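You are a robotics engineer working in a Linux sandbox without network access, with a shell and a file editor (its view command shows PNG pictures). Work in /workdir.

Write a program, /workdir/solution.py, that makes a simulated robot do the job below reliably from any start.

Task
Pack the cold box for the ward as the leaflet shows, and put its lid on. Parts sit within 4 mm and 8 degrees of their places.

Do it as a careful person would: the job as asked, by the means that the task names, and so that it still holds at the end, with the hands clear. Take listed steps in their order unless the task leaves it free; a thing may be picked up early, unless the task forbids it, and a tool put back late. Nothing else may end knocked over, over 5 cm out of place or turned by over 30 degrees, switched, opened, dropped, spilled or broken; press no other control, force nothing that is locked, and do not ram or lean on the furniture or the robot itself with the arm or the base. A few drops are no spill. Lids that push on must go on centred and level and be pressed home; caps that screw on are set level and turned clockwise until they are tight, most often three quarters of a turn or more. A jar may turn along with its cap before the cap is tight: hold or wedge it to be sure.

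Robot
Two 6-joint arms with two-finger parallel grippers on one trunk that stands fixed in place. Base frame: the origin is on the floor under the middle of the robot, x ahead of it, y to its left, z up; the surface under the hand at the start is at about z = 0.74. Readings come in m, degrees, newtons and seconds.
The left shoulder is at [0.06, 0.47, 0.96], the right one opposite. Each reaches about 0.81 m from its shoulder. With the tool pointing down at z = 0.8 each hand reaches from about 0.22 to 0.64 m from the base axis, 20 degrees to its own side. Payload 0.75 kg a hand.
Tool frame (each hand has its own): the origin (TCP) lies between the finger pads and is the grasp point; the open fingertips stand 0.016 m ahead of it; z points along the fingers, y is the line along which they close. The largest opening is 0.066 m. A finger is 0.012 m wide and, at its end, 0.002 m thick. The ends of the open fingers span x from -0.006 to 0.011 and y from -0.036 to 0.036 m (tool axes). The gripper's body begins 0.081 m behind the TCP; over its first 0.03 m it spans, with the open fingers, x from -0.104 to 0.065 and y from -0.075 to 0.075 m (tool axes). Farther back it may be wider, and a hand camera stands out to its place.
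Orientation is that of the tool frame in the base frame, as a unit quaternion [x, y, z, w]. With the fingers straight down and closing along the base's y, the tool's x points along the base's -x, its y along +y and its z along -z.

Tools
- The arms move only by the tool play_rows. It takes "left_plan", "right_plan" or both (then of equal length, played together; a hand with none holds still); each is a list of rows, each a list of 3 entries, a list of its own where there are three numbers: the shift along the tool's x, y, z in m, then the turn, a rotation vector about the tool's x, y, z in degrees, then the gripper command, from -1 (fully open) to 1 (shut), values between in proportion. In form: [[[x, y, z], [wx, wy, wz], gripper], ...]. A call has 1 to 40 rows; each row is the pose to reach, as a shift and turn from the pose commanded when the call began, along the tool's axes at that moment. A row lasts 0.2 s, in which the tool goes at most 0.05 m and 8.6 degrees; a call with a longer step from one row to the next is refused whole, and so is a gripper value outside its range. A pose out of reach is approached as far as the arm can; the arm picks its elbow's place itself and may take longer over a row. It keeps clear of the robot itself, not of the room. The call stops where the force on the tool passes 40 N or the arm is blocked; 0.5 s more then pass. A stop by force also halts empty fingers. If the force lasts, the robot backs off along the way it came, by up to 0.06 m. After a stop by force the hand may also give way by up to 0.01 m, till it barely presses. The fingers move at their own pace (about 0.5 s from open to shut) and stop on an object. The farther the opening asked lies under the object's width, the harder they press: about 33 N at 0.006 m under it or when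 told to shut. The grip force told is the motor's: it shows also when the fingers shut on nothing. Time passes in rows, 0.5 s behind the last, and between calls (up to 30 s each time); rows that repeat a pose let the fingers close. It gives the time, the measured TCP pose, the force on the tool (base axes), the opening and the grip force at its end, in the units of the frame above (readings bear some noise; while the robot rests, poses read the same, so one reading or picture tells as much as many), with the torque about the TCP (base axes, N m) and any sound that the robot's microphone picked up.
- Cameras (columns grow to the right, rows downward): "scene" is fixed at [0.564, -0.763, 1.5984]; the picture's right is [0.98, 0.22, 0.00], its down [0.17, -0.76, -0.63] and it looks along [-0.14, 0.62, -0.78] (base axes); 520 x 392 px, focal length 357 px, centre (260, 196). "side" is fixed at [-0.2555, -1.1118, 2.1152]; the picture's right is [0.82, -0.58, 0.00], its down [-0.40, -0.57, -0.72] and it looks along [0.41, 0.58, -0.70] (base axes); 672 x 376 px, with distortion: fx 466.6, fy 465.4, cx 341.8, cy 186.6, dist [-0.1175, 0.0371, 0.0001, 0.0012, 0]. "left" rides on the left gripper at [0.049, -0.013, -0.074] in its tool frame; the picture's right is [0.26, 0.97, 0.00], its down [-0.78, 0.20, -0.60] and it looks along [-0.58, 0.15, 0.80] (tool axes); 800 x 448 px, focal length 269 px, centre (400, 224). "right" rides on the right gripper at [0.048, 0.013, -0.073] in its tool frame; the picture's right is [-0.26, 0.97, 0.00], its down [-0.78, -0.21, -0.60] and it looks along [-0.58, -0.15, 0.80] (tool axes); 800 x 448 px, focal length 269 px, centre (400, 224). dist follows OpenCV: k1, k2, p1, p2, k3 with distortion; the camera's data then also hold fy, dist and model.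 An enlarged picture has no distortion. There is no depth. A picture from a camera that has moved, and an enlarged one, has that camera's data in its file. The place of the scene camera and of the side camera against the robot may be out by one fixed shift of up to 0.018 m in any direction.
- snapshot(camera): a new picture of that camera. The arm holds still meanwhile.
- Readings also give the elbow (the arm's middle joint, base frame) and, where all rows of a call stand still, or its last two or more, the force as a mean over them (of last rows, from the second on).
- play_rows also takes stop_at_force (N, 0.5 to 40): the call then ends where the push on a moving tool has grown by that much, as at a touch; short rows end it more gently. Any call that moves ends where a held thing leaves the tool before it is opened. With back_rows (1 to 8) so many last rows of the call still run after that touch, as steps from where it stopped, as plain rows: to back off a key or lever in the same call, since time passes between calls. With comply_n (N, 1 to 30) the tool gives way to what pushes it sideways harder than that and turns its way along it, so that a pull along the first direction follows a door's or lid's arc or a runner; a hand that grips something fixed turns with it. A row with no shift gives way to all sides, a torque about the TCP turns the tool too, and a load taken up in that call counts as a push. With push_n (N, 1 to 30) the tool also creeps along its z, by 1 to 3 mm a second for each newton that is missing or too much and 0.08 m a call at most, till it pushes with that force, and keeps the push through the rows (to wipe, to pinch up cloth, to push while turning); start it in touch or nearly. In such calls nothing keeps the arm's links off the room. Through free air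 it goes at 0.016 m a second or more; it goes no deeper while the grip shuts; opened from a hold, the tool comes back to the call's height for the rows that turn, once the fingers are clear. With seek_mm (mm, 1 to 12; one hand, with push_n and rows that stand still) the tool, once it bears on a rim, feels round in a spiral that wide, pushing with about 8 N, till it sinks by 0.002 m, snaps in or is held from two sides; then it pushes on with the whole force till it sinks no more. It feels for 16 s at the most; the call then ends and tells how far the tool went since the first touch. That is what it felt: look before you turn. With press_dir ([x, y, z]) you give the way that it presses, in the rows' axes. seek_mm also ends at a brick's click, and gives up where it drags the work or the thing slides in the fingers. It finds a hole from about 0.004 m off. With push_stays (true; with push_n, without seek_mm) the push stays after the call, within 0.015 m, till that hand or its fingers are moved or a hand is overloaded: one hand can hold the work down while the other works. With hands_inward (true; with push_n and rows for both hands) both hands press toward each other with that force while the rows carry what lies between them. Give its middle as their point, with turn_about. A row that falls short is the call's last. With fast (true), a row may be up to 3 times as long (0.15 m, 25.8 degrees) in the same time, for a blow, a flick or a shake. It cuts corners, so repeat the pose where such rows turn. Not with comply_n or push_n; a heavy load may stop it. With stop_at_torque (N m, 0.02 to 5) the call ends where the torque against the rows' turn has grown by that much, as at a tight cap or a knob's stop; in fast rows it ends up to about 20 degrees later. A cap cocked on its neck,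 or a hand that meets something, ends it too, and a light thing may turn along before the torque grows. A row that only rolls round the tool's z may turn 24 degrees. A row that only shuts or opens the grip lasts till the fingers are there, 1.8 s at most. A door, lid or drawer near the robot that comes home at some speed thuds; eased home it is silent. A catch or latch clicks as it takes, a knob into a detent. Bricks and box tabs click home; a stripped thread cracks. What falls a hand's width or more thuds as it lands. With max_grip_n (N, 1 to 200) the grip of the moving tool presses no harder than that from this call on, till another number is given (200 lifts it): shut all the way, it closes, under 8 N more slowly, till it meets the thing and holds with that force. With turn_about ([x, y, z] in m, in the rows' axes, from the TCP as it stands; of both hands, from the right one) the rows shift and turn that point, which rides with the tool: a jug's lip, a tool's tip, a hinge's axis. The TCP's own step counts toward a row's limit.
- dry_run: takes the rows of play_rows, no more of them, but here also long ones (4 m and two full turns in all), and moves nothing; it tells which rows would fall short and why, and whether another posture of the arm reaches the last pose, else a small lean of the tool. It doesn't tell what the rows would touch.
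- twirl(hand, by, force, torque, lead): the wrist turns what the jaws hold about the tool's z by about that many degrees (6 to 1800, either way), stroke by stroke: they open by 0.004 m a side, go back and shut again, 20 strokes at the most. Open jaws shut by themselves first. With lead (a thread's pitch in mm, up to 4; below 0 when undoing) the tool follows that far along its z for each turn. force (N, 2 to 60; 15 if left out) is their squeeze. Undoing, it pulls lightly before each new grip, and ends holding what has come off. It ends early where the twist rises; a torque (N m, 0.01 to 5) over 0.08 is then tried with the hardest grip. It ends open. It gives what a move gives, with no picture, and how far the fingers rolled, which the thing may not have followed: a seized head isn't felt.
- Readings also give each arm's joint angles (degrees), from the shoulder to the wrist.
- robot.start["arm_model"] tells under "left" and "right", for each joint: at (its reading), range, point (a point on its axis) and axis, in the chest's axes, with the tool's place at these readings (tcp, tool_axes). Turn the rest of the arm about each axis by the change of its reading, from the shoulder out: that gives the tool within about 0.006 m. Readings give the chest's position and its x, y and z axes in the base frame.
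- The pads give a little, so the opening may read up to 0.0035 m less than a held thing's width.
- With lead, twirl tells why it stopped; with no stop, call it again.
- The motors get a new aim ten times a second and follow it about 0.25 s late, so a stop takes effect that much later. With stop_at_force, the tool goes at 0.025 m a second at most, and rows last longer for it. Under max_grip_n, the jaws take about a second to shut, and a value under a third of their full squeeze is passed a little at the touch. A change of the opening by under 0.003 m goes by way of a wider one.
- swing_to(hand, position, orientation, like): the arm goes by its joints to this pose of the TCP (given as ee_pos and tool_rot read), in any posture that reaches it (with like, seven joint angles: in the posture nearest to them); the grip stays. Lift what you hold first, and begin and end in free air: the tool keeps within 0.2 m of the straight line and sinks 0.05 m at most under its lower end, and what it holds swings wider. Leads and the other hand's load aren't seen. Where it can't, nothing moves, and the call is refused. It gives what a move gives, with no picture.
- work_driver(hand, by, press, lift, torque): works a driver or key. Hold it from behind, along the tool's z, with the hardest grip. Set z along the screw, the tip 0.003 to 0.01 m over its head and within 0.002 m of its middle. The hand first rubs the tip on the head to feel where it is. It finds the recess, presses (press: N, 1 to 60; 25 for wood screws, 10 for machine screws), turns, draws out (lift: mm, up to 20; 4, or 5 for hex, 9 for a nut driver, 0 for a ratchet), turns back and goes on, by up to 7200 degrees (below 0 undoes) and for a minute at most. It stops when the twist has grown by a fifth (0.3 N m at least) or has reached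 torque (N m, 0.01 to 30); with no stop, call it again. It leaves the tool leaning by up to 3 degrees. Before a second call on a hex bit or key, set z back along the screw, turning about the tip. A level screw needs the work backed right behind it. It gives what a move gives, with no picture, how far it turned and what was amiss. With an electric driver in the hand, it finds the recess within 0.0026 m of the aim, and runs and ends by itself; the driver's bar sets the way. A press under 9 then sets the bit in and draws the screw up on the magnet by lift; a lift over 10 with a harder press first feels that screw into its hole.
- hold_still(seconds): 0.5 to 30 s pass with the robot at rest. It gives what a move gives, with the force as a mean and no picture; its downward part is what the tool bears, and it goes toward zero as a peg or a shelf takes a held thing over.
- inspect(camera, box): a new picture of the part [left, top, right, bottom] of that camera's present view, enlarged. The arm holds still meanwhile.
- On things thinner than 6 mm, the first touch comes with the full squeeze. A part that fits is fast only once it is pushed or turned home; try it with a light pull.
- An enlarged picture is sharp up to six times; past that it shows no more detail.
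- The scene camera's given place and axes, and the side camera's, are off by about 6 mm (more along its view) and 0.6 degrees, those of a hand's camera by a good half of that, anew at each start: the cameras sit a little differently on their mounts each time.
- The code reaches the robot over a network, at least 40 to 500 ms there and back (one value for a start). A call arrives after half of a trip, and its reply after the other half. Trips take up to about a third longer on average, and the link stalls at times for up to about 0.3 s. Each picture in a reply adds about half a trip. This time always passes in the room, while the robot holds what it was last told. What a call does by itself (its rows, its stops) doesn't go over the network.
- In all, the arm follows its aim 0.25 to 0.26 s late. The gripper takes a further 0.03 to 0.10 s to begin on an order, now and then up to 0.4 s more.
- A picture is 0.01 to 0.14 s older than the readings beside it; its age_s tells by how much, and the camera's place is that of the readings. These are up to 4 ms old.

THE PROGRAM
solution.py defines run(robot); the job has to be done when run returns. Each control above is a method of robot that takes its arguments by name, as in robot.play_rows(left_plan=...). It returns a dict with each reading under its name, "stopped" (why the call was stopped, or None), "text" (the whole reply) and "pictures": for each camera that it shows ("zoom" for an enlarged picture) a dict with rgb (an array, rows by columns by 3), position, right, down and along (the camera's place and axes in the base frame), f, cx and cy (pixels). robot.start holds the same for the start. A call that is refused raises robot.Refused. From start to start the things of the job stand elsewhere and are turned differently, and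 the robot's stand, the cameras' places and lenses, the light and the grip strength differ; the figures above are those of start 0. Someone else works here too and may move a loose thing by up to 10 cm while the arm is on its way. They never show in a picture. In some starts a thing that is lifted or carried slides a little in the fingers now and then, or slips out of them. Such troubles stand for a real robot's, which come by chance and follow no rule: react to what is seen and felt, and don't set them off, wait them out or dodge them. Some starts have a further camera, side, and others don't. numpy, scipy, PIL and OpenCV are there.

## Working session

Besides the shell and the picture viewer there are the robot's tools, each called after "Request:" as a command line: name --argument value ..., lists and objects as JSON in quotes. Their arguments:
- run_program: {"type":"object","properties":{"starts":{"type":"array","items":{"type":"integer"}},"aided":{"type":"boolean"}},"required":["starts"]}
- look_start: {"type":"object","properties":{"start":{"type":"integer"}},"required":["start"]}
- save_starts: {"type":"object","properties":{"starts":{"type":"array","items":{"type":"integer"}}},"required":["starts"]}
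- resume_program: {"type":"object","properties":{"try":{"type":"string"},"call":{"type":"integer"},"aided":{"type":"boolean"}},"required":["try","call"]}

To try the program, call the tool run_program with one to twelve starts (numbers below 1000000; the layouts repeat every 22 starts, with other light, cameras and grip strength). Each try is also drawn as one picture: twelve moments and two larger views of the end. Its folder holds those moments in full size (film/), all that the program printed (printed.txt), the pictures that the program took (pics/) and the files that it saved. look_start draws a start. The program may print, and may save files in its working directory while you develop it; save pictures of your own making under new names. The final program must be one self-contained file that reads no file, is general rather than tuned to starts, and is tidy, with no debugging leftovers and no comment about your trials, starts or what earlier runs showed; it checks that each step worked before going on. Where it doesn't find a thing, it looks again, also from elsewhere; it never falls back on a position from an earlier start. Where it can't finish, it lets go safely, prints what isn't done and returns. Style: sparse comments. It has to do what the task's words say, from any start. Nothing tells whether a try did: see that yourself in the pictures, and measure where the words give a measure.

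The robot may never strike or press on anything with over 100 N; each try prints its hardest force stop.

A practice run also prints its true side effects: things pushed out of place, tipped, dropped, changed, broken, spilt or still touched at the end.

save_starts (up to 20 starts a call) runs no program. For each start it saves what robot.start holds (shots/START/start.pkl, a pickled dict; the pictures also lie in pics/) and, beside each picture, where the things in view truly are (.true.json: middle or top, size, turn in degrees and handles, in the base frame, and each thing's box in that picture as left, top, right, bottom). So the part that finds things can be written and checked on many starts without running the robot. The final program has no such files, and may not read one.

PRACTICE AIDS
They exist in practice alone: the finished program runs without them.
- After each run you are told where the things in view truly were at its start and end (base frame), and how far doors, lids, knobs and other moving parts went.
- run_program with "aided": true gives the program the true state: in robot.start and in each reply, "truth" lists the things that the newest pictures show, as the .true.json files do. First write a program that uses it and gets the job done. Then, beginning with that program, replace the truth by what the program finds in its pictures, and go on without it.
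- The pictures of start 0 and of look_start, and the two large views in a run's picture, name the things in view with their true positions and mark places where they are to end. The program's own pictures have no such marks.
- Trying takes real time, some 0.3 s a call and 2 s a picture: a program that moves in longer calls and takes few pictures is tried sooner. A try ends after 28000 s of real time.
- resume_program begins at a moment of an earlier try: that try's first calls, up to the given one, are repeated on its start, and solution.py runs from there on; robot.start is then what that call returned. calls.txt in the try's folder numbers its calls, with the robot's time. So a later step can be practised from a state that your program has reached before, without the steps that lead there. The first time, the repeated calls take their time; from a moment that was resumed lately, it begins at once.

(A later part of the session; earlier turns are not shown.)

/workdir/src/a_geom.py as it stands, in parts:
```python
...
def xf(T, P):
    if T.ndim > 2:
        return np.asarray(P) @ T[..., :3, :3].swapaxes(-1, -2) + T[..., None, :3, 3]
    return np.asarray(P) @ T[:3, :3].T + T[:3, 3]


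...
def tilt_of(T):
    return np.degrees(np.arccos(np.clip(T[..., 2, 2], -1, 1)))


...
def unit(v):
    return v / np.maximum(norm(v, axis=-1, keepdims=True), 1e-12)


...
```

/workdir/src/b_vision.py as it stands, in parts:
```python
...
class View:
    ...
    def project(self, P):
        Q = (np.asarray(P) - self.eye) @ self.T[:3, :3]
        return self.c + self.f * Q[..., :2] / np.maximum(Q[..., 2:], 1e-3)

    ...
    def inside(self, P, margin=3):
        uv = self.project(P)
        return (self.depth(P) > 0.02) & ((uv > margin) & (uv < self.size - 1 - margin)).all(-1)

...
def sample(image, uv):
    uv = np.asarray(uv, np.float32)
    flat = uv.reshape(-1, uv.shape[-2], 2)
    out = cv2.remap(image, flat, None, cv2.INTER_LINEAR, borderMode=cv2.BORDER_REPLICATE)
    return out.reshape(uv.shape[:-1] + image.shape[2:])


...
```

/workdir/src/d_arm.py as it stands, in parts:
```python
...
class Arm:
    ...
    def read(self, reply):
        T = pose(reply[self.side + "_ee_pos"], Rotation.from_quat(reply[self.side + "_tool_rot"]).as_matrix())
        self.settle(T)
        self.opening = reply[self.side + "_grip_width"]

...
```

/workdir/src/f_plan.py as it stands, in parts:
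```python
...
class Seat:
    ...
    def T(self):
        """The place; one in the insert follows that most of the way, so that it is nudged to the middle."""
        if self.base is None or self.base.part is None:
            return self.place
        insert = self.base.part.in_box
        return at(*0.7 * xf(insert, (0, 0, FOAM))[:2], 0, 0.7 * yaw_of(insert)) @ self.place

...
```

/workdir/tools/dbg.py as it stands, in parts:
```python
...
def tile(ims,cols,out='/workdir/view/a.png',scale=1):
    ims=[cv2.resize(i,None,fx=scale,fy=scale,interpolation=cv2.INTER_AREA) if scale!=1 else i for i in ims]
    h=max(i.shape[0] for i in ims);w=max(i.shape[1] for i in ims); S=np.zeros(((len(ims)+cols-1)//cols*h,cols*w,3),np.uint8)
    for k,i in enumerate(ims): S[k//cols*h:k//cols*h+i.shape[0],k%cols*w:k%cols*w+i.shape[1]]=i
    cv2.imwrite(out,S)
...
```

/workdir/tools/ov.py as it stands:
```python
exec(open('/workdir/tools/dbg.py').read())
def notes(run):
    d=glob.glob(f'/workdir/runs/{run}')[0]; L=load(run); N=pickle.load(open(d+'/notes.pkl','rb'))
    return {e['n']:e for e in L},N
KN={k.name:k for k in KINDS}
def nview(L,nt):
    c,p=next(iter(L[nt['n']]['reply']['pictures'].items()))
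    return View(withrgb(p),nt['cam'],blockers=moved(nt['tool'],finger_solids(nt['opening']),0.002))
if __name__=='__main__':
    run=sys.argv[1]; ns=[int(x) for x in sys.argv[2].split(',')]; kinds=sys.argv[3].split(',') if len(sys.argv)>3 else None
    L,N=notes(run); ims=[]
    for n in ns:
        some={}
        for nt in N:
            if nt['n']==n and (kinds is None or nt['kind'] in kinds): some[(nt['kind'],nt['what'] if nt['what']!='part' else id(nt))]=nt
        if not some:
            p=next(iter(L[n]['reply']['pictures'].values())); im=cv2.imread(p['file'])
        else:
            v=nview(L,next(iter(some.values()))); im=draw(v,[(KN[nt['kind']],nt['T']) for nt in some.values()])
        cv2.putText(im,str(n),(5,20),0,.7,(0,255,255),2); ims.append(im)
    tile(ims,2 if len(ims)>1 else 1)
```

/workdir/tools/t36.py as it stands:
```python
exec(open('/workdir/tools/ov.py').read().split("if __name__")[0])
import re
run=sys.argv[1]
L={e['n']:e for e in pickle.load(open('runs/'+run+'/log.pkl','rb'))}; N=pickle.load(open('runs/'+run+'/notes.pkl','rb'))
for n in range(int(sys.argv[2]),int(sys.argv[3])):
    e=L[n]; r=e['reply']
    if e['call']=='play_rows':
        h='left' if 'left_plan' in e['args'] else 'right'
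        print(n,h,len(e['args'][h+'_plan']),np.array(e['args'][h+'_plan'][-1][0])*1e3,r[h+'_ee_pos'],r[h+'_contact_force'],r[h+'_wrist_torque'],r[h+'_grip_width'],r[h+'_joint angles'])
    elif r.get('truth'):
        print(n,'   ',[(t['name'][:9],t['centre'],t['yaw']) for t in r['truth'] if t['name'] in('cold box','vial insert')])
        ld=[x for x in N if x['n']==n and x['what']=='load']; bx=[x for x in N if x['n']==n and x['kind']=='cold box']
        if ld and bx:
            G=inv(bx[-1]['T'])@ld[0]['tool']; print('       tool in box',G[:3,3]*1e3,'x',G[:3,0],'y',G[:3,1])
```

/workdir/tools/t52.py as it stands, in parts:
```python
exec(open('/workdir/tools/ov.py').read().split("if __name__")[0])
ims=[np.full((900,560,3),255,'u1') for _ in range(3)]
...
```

```bash
cd /workdir && python3 tools/t36.py 019_start38 61 76; grep -A8 "^ 62 MOVE" runs/018_start38/debug.txt | cut -c1-150;  grep -A12 "^ 69 MOVE" runs/019_start82/debug.txt | cut -c1-150; python3 tools/ov.py 019_start38 62,70,78,118 "cool pack"
```

```text
61 right 16 [ -95.8676 -453.4413  106.7735] [0.5008, -0.3807, 0.7933] [-10.7, -2.2, 2.4] [0.02, -0.09, -0.06] 0.0409 [12.1, 57.1, 0.0, 55.3, -1.5, 101.7, 1.1]
62     [('cold box', [0.337, 0.01, 0.79], 16.0), ('vial inse', [0.639, 0.347, 0.781], -108.0)]
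63 right 3 [ 1.1287 -3.7055 23.6454] [0.4924, -0.3871, 0.7759] [1.0, 0.5, 1.2] [-0.07, 0.0, -0.01] 0.0409 [11.0, 59.1, 0.0, 55.9, -0.3, 101.7, -0.4]
64 right 6 [ 5.2425  0.8834 23.0271] [0.4722, -0.391, 0.7541] [7.7, 1.1, -1.7] [-0.06, -0.02, -0.04] 0.0411 [10.9, 56.7, 0.0, 65.4, 0.0, 94.0, -0.9]
65 right 2 [-2.4431  2.4798 18.8937] [0.4709, -0.3911, 0.7532] [4.7, 0.6, 11.1] [0.19, 0.11, -0.06] 0.0411 [10.8, 56.9, 0.0, 65.4, 0.1, 94.2, -0.8]
66 right 3 [0. 0. 0.] [0.4693, -0.3942, 0.7532] [5.7, -0.1, 12.7] [-0.08, 0.17, 0.02] 0.0 [10.6, 56.9, 0.0, 65.6, -0.2, 94.6, -0.6]
67 right 3 [0. 0. 0.] [0.4661, -0.3852, 0.7533] [7.3, 3.4, 14.6] [-0.29, 0.26, -0.04] 0.0407 [11.6, 57.1, 0.0, 65.6, 0.4, 95.0, -0.4]
68 right 6 [ -1.3212   2.5521 -60.7422] [0.4984, -0.3792, 0.7885] [-11.0, -1.9, 2.6] [0.05, -0.08, -0.01] 0.0413 [11.6, 61.8, 0.0, 48.8, 0.3, 108.4, -0.2]
69 right 5 [ 13.1754  -7.6616 -20.5477] [0.5015, -0.3857, 0.8027] [10.9, 3.5, -3.7] [-0.01, 0.09, -0.06] 0.0413 [10.9, 51.9, 0.0, 62.0, -0.2, 95.4, -0.3]
70     [('cold box', [0.337, 0.01, 0.79], 16.0), ('vial inse', [0.639, 0.347, 0.781], -108.0)]
71 right 4 [ 4.4074  5.9539 27.6692] [0.4848, -0.3867, 0.7816] [9.8, 2.1, -3.4] [0.06, 0.06, -0.06] 0.0413 [11.6, 50.3, 0.0, 69.6, -1.1, 88.9, -0.2]
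72 right 6 [ 1.4604  1.8676 48.4871] [0.4697, -0.39, 0.7557] [8.5, 0.6, 10.7] [0.33, 0.25, -0.12] 0.0413 [11.6, 50.0, 0.0, 75.7, -1.2, 82.4, -0.3]
73 right 2 [0.6567 1.2741 5.4669] [0.4697, -0.39, 0.7556] [9.5, 0.7, 13.8] [0.31, 0.25, -0.12] 0.0413 [11.6, 50.0, 0.0, 75.7, -1.2, 82.4, -0.3]
74 right 3 [0. 0. 0.] [0.4661, -0.3795, 0.7555] [6.2, 4.9, 15.5] [0.07, 0.2, -0.04] 0.0 [12.9, 50.0, 0.0, 76.0, -0.8, 82.4, -0.3]
75 right 3 [0. 0. 0.] [0.4678, -0.3925, 0.7557] [1.1, -2.2, 15.2] [0.37, 0.06, -0.04] 0.0405 [11.4, 50.0, 0.0, 76.0, -1.4, 82.7, -0.5]
 62 MOVE cool pack right at [ 0.405 -0.409  0.743] a12 p-82 c19.4 > [ 0.31 -0.26] tilt 90 yaw -30 t=117
 64    part cool pack 110 0.91 [-9.7 -3.6 -1.1 mm 0.2 2.0 1.3 deg]
 67   grasp err [-0.7 -0.5 -0.3 mm 0.2 -0.2 0.2 deg]
 70    load 26 0.96 [0.8 0.4 -1.4 mm 0.2 -0.5 0.0 deg] open 15.9
 72    load 33 1.00 [0.2 0.4 0.0 mm 0.1 -0.1 -0.0 deg] open 15.9
 72    box 10 0.91 [2.0 -0.8 0.1 mm 0.1 -0.0 0.0 deg]
 74   down [1.2 2.4 0.7 mm -0.2 -0.1 0.4 deg]
 77 MOVE cool pack right at [ 0.342 -0.278  0.749] a0 p52 c11.6 > [ 0.34 -0.2 ] tilt 0 yaw 150 t=143
 80    part cool pack 146 0.96 [-3.1 -1.1 -2.8 mm 0.0 1.5 0.0 deg]
 69 MOVE cool pack right at [ 0.406 -0.405  0.744] a12 p-82 c19.7 > [ 0.31 -0.26] tilt 90 yaw -30 t=135
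 71    part cool pack 102 0.88 [-8.5 -2.0 -0.4 mm 0.2 1.6 -0.5 deg]
 74   grasp err [3.2 -1.3 0.4 mm 0.1 0.6 0.2 deg]
 77    load 12 0.92 [-0.2 0.2 -0.0 mm 0.0 -0.3 -0.2 deg] open 15.9
 79    load 12 1.00 [-0.5 0.2 0.5 mm 0.0 -0.0 -0.0 deg] open 15.9
 79    box 8 0.80 [1.9 -0.7 0.1 mm 0.1 0.1 0.0 deg]
 81   down [0.2 0.6 -0.4 mm -0.1 0.2 0.3 deg]
 84 MOVE cool pack right at [ 0.34  -0.279  0.75 ] a0 p52 c11.5 > [ 0.34 -0.2 ] tilt 0 yaw 150 t=162
 87    part cool pack 144 0.95 [-2.2 2.5 -1.2 mm 0.1 1.2 -0.2 deg]
 89   grasp err [-0.2 -0.6 0.4 mm -0.2 -0.0 0.1 deg]
 92    load 151 0.89 [0.7 -0.5 1.4 mm -0.1 0.3 0.1 deg] open 15.8
 95    load 141 0.83 [0.4 -0.1 0.2 mm 0.0 -0.2 -0.2 deg] open 15.8
 95    box 50 0.79 [12.9 4.4 0.6 mm 0.3 0.1 0.4 deg]
```

View /workdir/view/a.png

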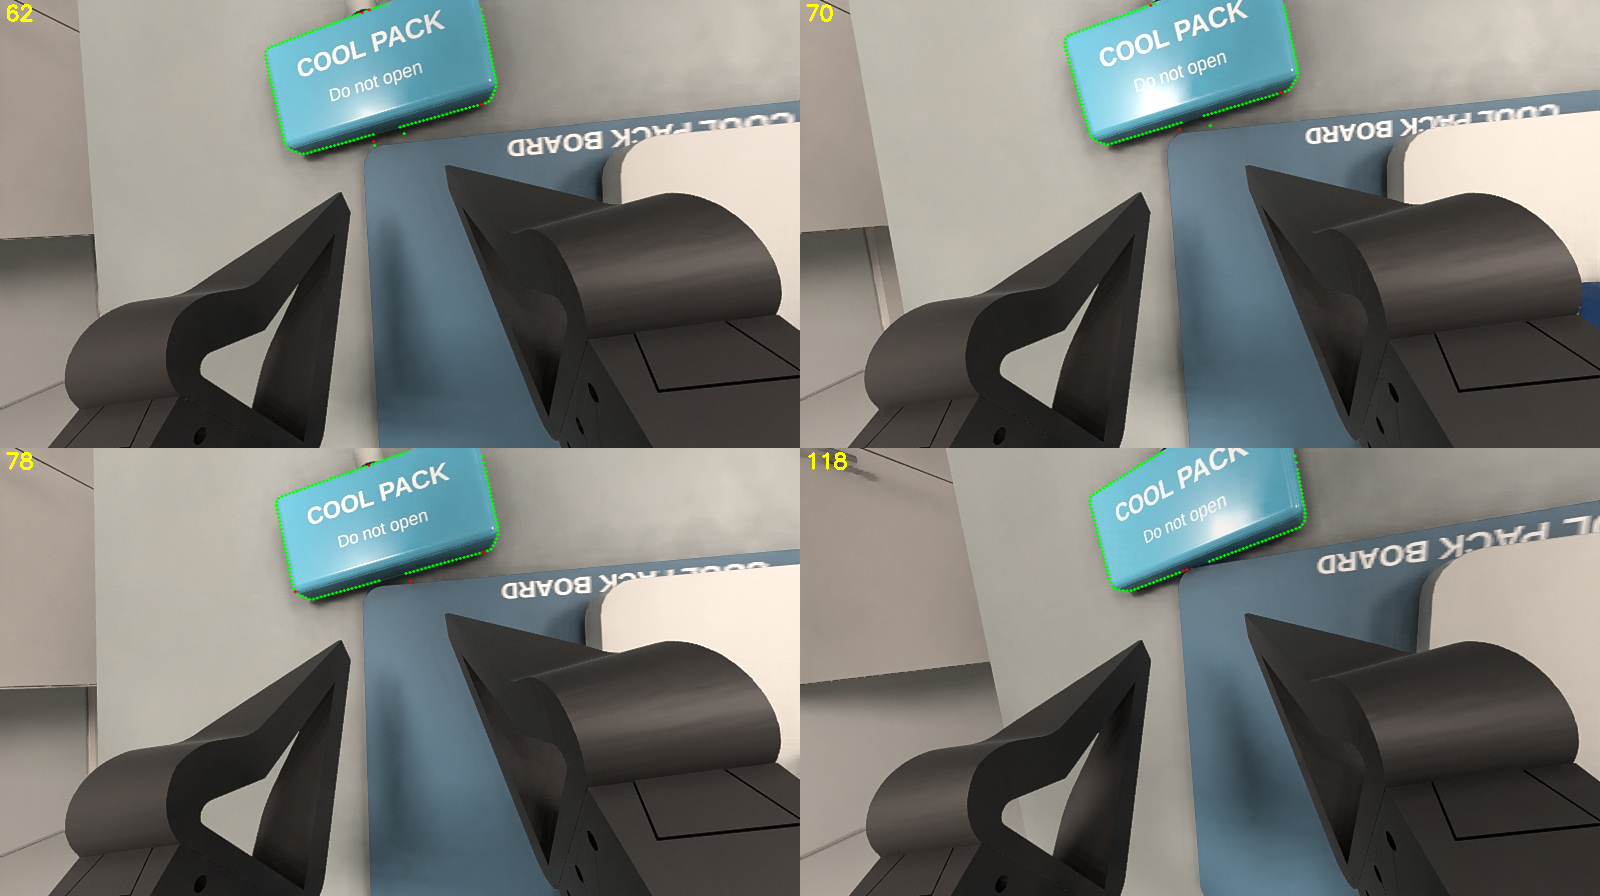

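```bash
cd /workdir && cat > tools/t54.py <<'E'
exec(open('/workdir/tools/ov.py').read().split("if __name__")[0])
ims=[]
for run in sys.argv[1:]:
    L,N=notes(run); k=0
    for nt in N:
        if nt['kind']=='cool pack' and nt['what']=='part' and nt['share']>.6 and nt['count']>30 and tilt_of(nt['T'])>60 and nt['n']<100 and k<4:
            v=nview(L,nt); T=nt['T']; k+=1
            f=np.sign(unit(v.eye-T[:3,3])@T[:3,0])
            Y,Z=np.meshgrid(np.arange(-.07,.07,.0005),np.arange(.09,-.035,-.0005))
            uv=v.project(xf(T,np.stack([0*Y+.004*f,Y*f,Z],-1)))
            im=sample(v.rgb,uv)[...,::-1].astype('u1').copy(); im[~v.inside(xf(T,np.stack([0*Y,Y*f,Z],-1)))]=0
            cv2.putText(im,'%s %d'%(run[-2:],nt['n']),(5,20),0,.6,(0,0,255),2); ims.append(im)
tile(ims,5)
E
python3 tools/t54.py 016_start16 018_start38 019_start38 019_start60 019_start82
```

```text
(no output)
```

View /workdir/view/a.png

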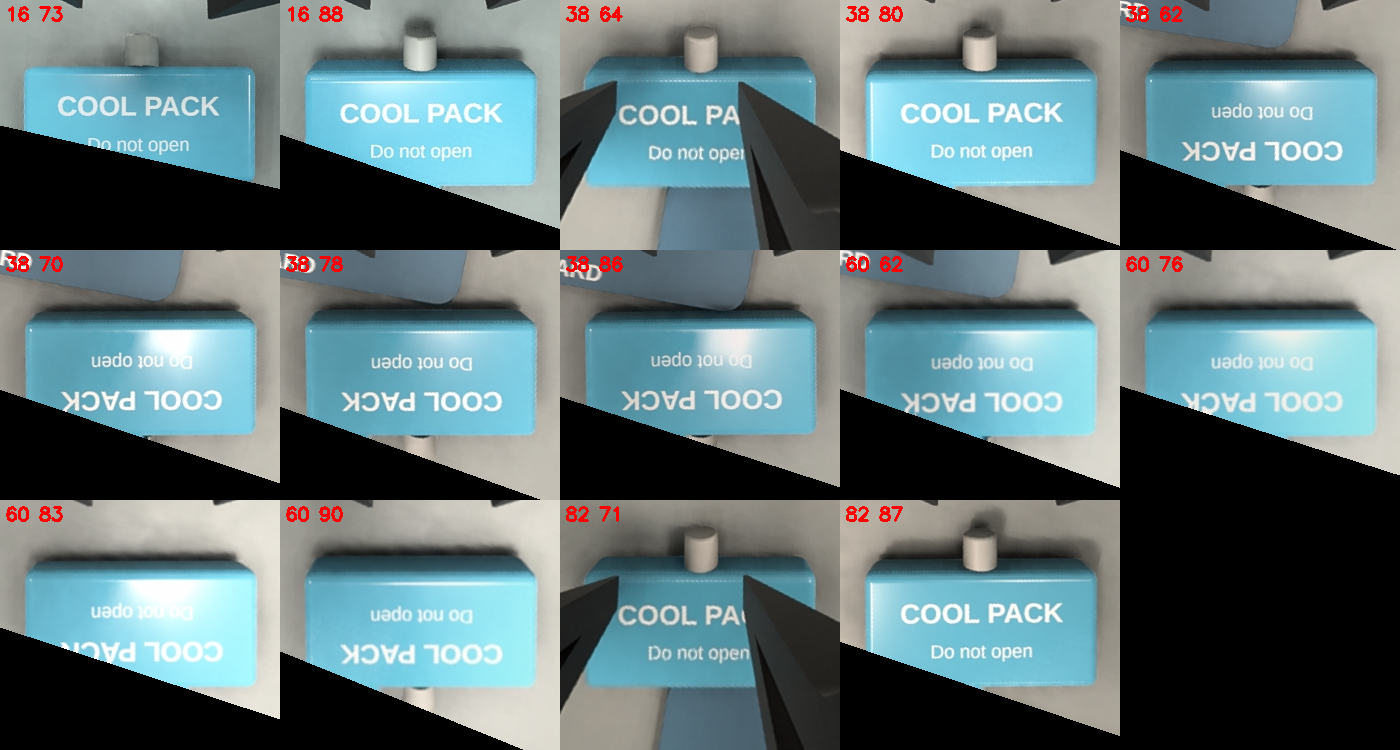

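```bash
cd /workdir && ls && wc -l src/*.py && cat mk.sh && cat src/a_geom.py
```

```text
debug.txt
dev
exp
mk.sh
pics
runs
shots
solution.py
src
start0
tools
view
  181 src/a_geom.py
  248 src/b_vision.py
  245 src/c_parts.py
  353 src/d_arm.py
  237 src/e_scene.py
  317 src/f_plan.py
  465 src/g_job.py
 2046 total
#!/bin/sh
cd /workdir && cat src/*.py dev/rec.py > solution.py && python3 -c "import solution"
"""Packs the cold box as its leaflet shows: cool packs, insert, vials, logger, lid."""
import contextlib
import functools
import itertools

import cv2
import numpy as np
from scipy.spatial import ConvexHull
from scipy.spatial.transform import Rotation

TABLE = 0.74
UP = np.array([0.0, 0.0, 1.0])
norm = np.linalg.norm


# ---------------------------------------------------------------- geometry

def pose(p=(0, 0, 0), R=None):
    T = np.eye(4)
    T[:3, 3] = p
    if R is not None:
        T[:3, :3] = R
    return T


def rot(axis, deg):
    c, s = np.cos(np.radians(deg)), np.sin(np.radians(deg))
    i, j = {"x": (1, 2), "y": (2, 0), "z": (0, 1)}[axis]
    T = np.zeros(np.shape(deg) + (4, 4)) + np.eye(4)
    T[..., i, i] = T[..., j, j] = c
    T[..., j, i], T[..., i, j] = s, -s
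    return T


def at(x, y, z, yaw=0.0):
    return pose((x, y, z)) @ rot("z", yaw)


def inv(T):
    return pose(-T[:3, :3].T @ T[:3, 3], T[:3, :3].T)


def xf(T, P):
    if T.ndim > 2:
        return np.asarray(P) @ T[..., :3, :3].swapaxes(-1, -2) + T[..., None, :3, 3]
    return np.asarray(P) @ T[:3, :3].T + T[:3, 3]


def expm(w):
    return cv2.Rodrigues(np.asarray(w, float))[0]


def logm(R):
    return Rotation.from_matrix(R).as_rotvec()


def shifted(T, d):
    T = T.copy()
    T[..., :3, 3] += d
    return T


def raised(T, dz):
    return shifted(T, np.multiply.outer(dz, UP))


def backed(T, d):
    return shifted(T, -d * T[..., :3, 2])


def blend(A, B, t):
    return pose(A[:3, 3] + t * (B[:3, 3] - A[:3, 3]), expm(t * logm(B[:3, :3] @ A[:3, :3].T)) @ A[:3, :3])


def gap(A, B):
    """Distance in m and angle in degrees between two poses."""
    return norm(A[:3, 3] - B[:3, 3]), np.degrees(norm(logm(A[:3, :3] @ B[:3, :3].T)))


def yaw_of(T):
    return np.degrees(np.arctan2(T[1, 0] - T[0, 1], T[0, 0] + T[1, 1]))


def tilt_of(T):
    return np.degrees(np.arccos(np.clip(T[..., 2, 2], -1, 1)))


def wrap(deg):
    return (deg + 180) % 360 - 180


def unit(v):
    return v / np.maximum(norm(v, axis=-1, keepdims=True), 1e-12)


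def turned(T, point, a, b):
    """A pose turned about one of its own points, so that its direction a comes to lie along b."""
    a = T[:3, :3] @ a
    R = expm(unit(np.cross(a, b)) * np.arccos(np.clip(a @ b, -1, 1))) @ T[:3, :3]
    return pose(xf(T, point) - R @ point, R)


def ring(r, z, n=40, x=0.0, y=0.0):
    a = np.arange(n) * 2 * np.pi / n
    return np.stack([x + r * np.cos(a), y + r * np.sin(a), np.full(n, z)], 1)


def rounded(hx, hy, r, z, x=0.0, y=0.0, n=5):
    out = []
    for k, (sx, sy) in enumerate([(1, 1), (-1, 1), (-1, -1), (1, -1)]):
        a = np.radians(90 * k + np.linspace(0, 90, n))
        out.append(np.stack([x + sx * (hx - r) + r * np.cos(a), y + sy * (hy - r) + r * np.sin(a), np.full(n, z)], 1))
    return np.vstack(out)


def subdivided(P, step=0.02):
    """A closed curve with further points on its long sides, and the side that each point lies on."""
    sides = np.roll(P, -1, 0) - P
    pieces = 1 + (norm(sides, axis=1) / step).astype(int)
    k = np.repeat(np.arange(len(P)), pieces)
    return P[k] + ((np.arange(len(k)) - (np.cumsum(pieces) - pieces)[k]) / pieces[k])[:, None] * sides[k], k


def corners(lo, hi):
    return np.array(list(itertools.product(*zip(lo, hi))), float)


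def filleted(hx, hy, z0, z1, r, fillet):
    layers = []
    for a in np.radians([0, 30, 60, 90]):
        inset, rise = fillet * (1 - np.sin(a)), fillet * (1 - np.cos(a))
        layers += [rounded(hx - inset, hy - inset, max(r - inset, 1e-5), z) for z in (z0 + rise, z1 - rise)]
    return np.vstack(layers)


def planes(P):
    """Half-spaces n.x + d <= 0 of the convex hull of the points."""
    return np.unique(ConvexHull(P).equations.round(6), axis=0)


def prism(hx, hy, z0, z1, r=0.0, x=0.0, y=0.0, n=5):
    return np.vstack([rounded(hx, hy, max(r, 1e-5), z, x, y, n) for z in (z0, z1)])


def drum(r, z0, z1):
    return np.vstack([ring(r, z0), ring(r, z1)])


def lattice(C, counts):
    """Points on the faces of a solid with eight corners."""
    t = np.stack(np.meshgrid(*[np.linspace(0, 1, n) for n in counts], indexing="ij"), -1).reshape(-1, 3)
    t = t[((t == 0) | (t == 1)).any(1)]
    return np.where(corners((0, 0, 0), (1, 1, 1)) > 0, t[:, None], 1 - t[:, None]).prod(2) @ C


def distance(P, slabs):
    """Signed distance from points to upright slabs (hx, hy, z0, z1, corner radius, x, y)."""
    hx, hy, z0, z1, r, x, y = slabs.T
    dx, dy = np.abs(P[:, :1] - x) - hx + r, np.abs(P[:, 1:2] - y) - hy + r
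    dz = np.maximum(z0 - P[:, 2:], P[:, 2:] - z1)
    flat = np.hypot(np.maximum(dx, 0), np.maximum(dy, 0)) + np.minimum(np.maximum(dx, dy), 0) - r
    return (np.hypot(np.maximum(flat, 0), np.maximum(dz, 0)) + np.minimum(np.maximum(flat, dz), 0)).min(1)


def moved(T, solids, grow=0.0):
    M = inv(T)
    return [S @ M - [0, 0, 0, grow] for S in solids]


def hidden(eye, P, solids, skip=0.0015):
    """Whether the sight line from the eye to each point passes through a solid."""
    out = np.zeros(len(P), bool)
    D = P - eye
    end = 1 - skip / norm(D, axis=1)
    for S in solids:
        a, b = S[:, :3] @ eye + S[:, 3], D @ S[:, :3].T
        t = -a / np.where(np.abs(b) < 1e-12, 1e-12, b)
        enter = np.maximum(np.where(b < 0, t, 0).max(1), 0)
        leave = np.minimum(np.where(b >= 0, t, 1).min(1), end)
        out |= enter < leave
    return out
```

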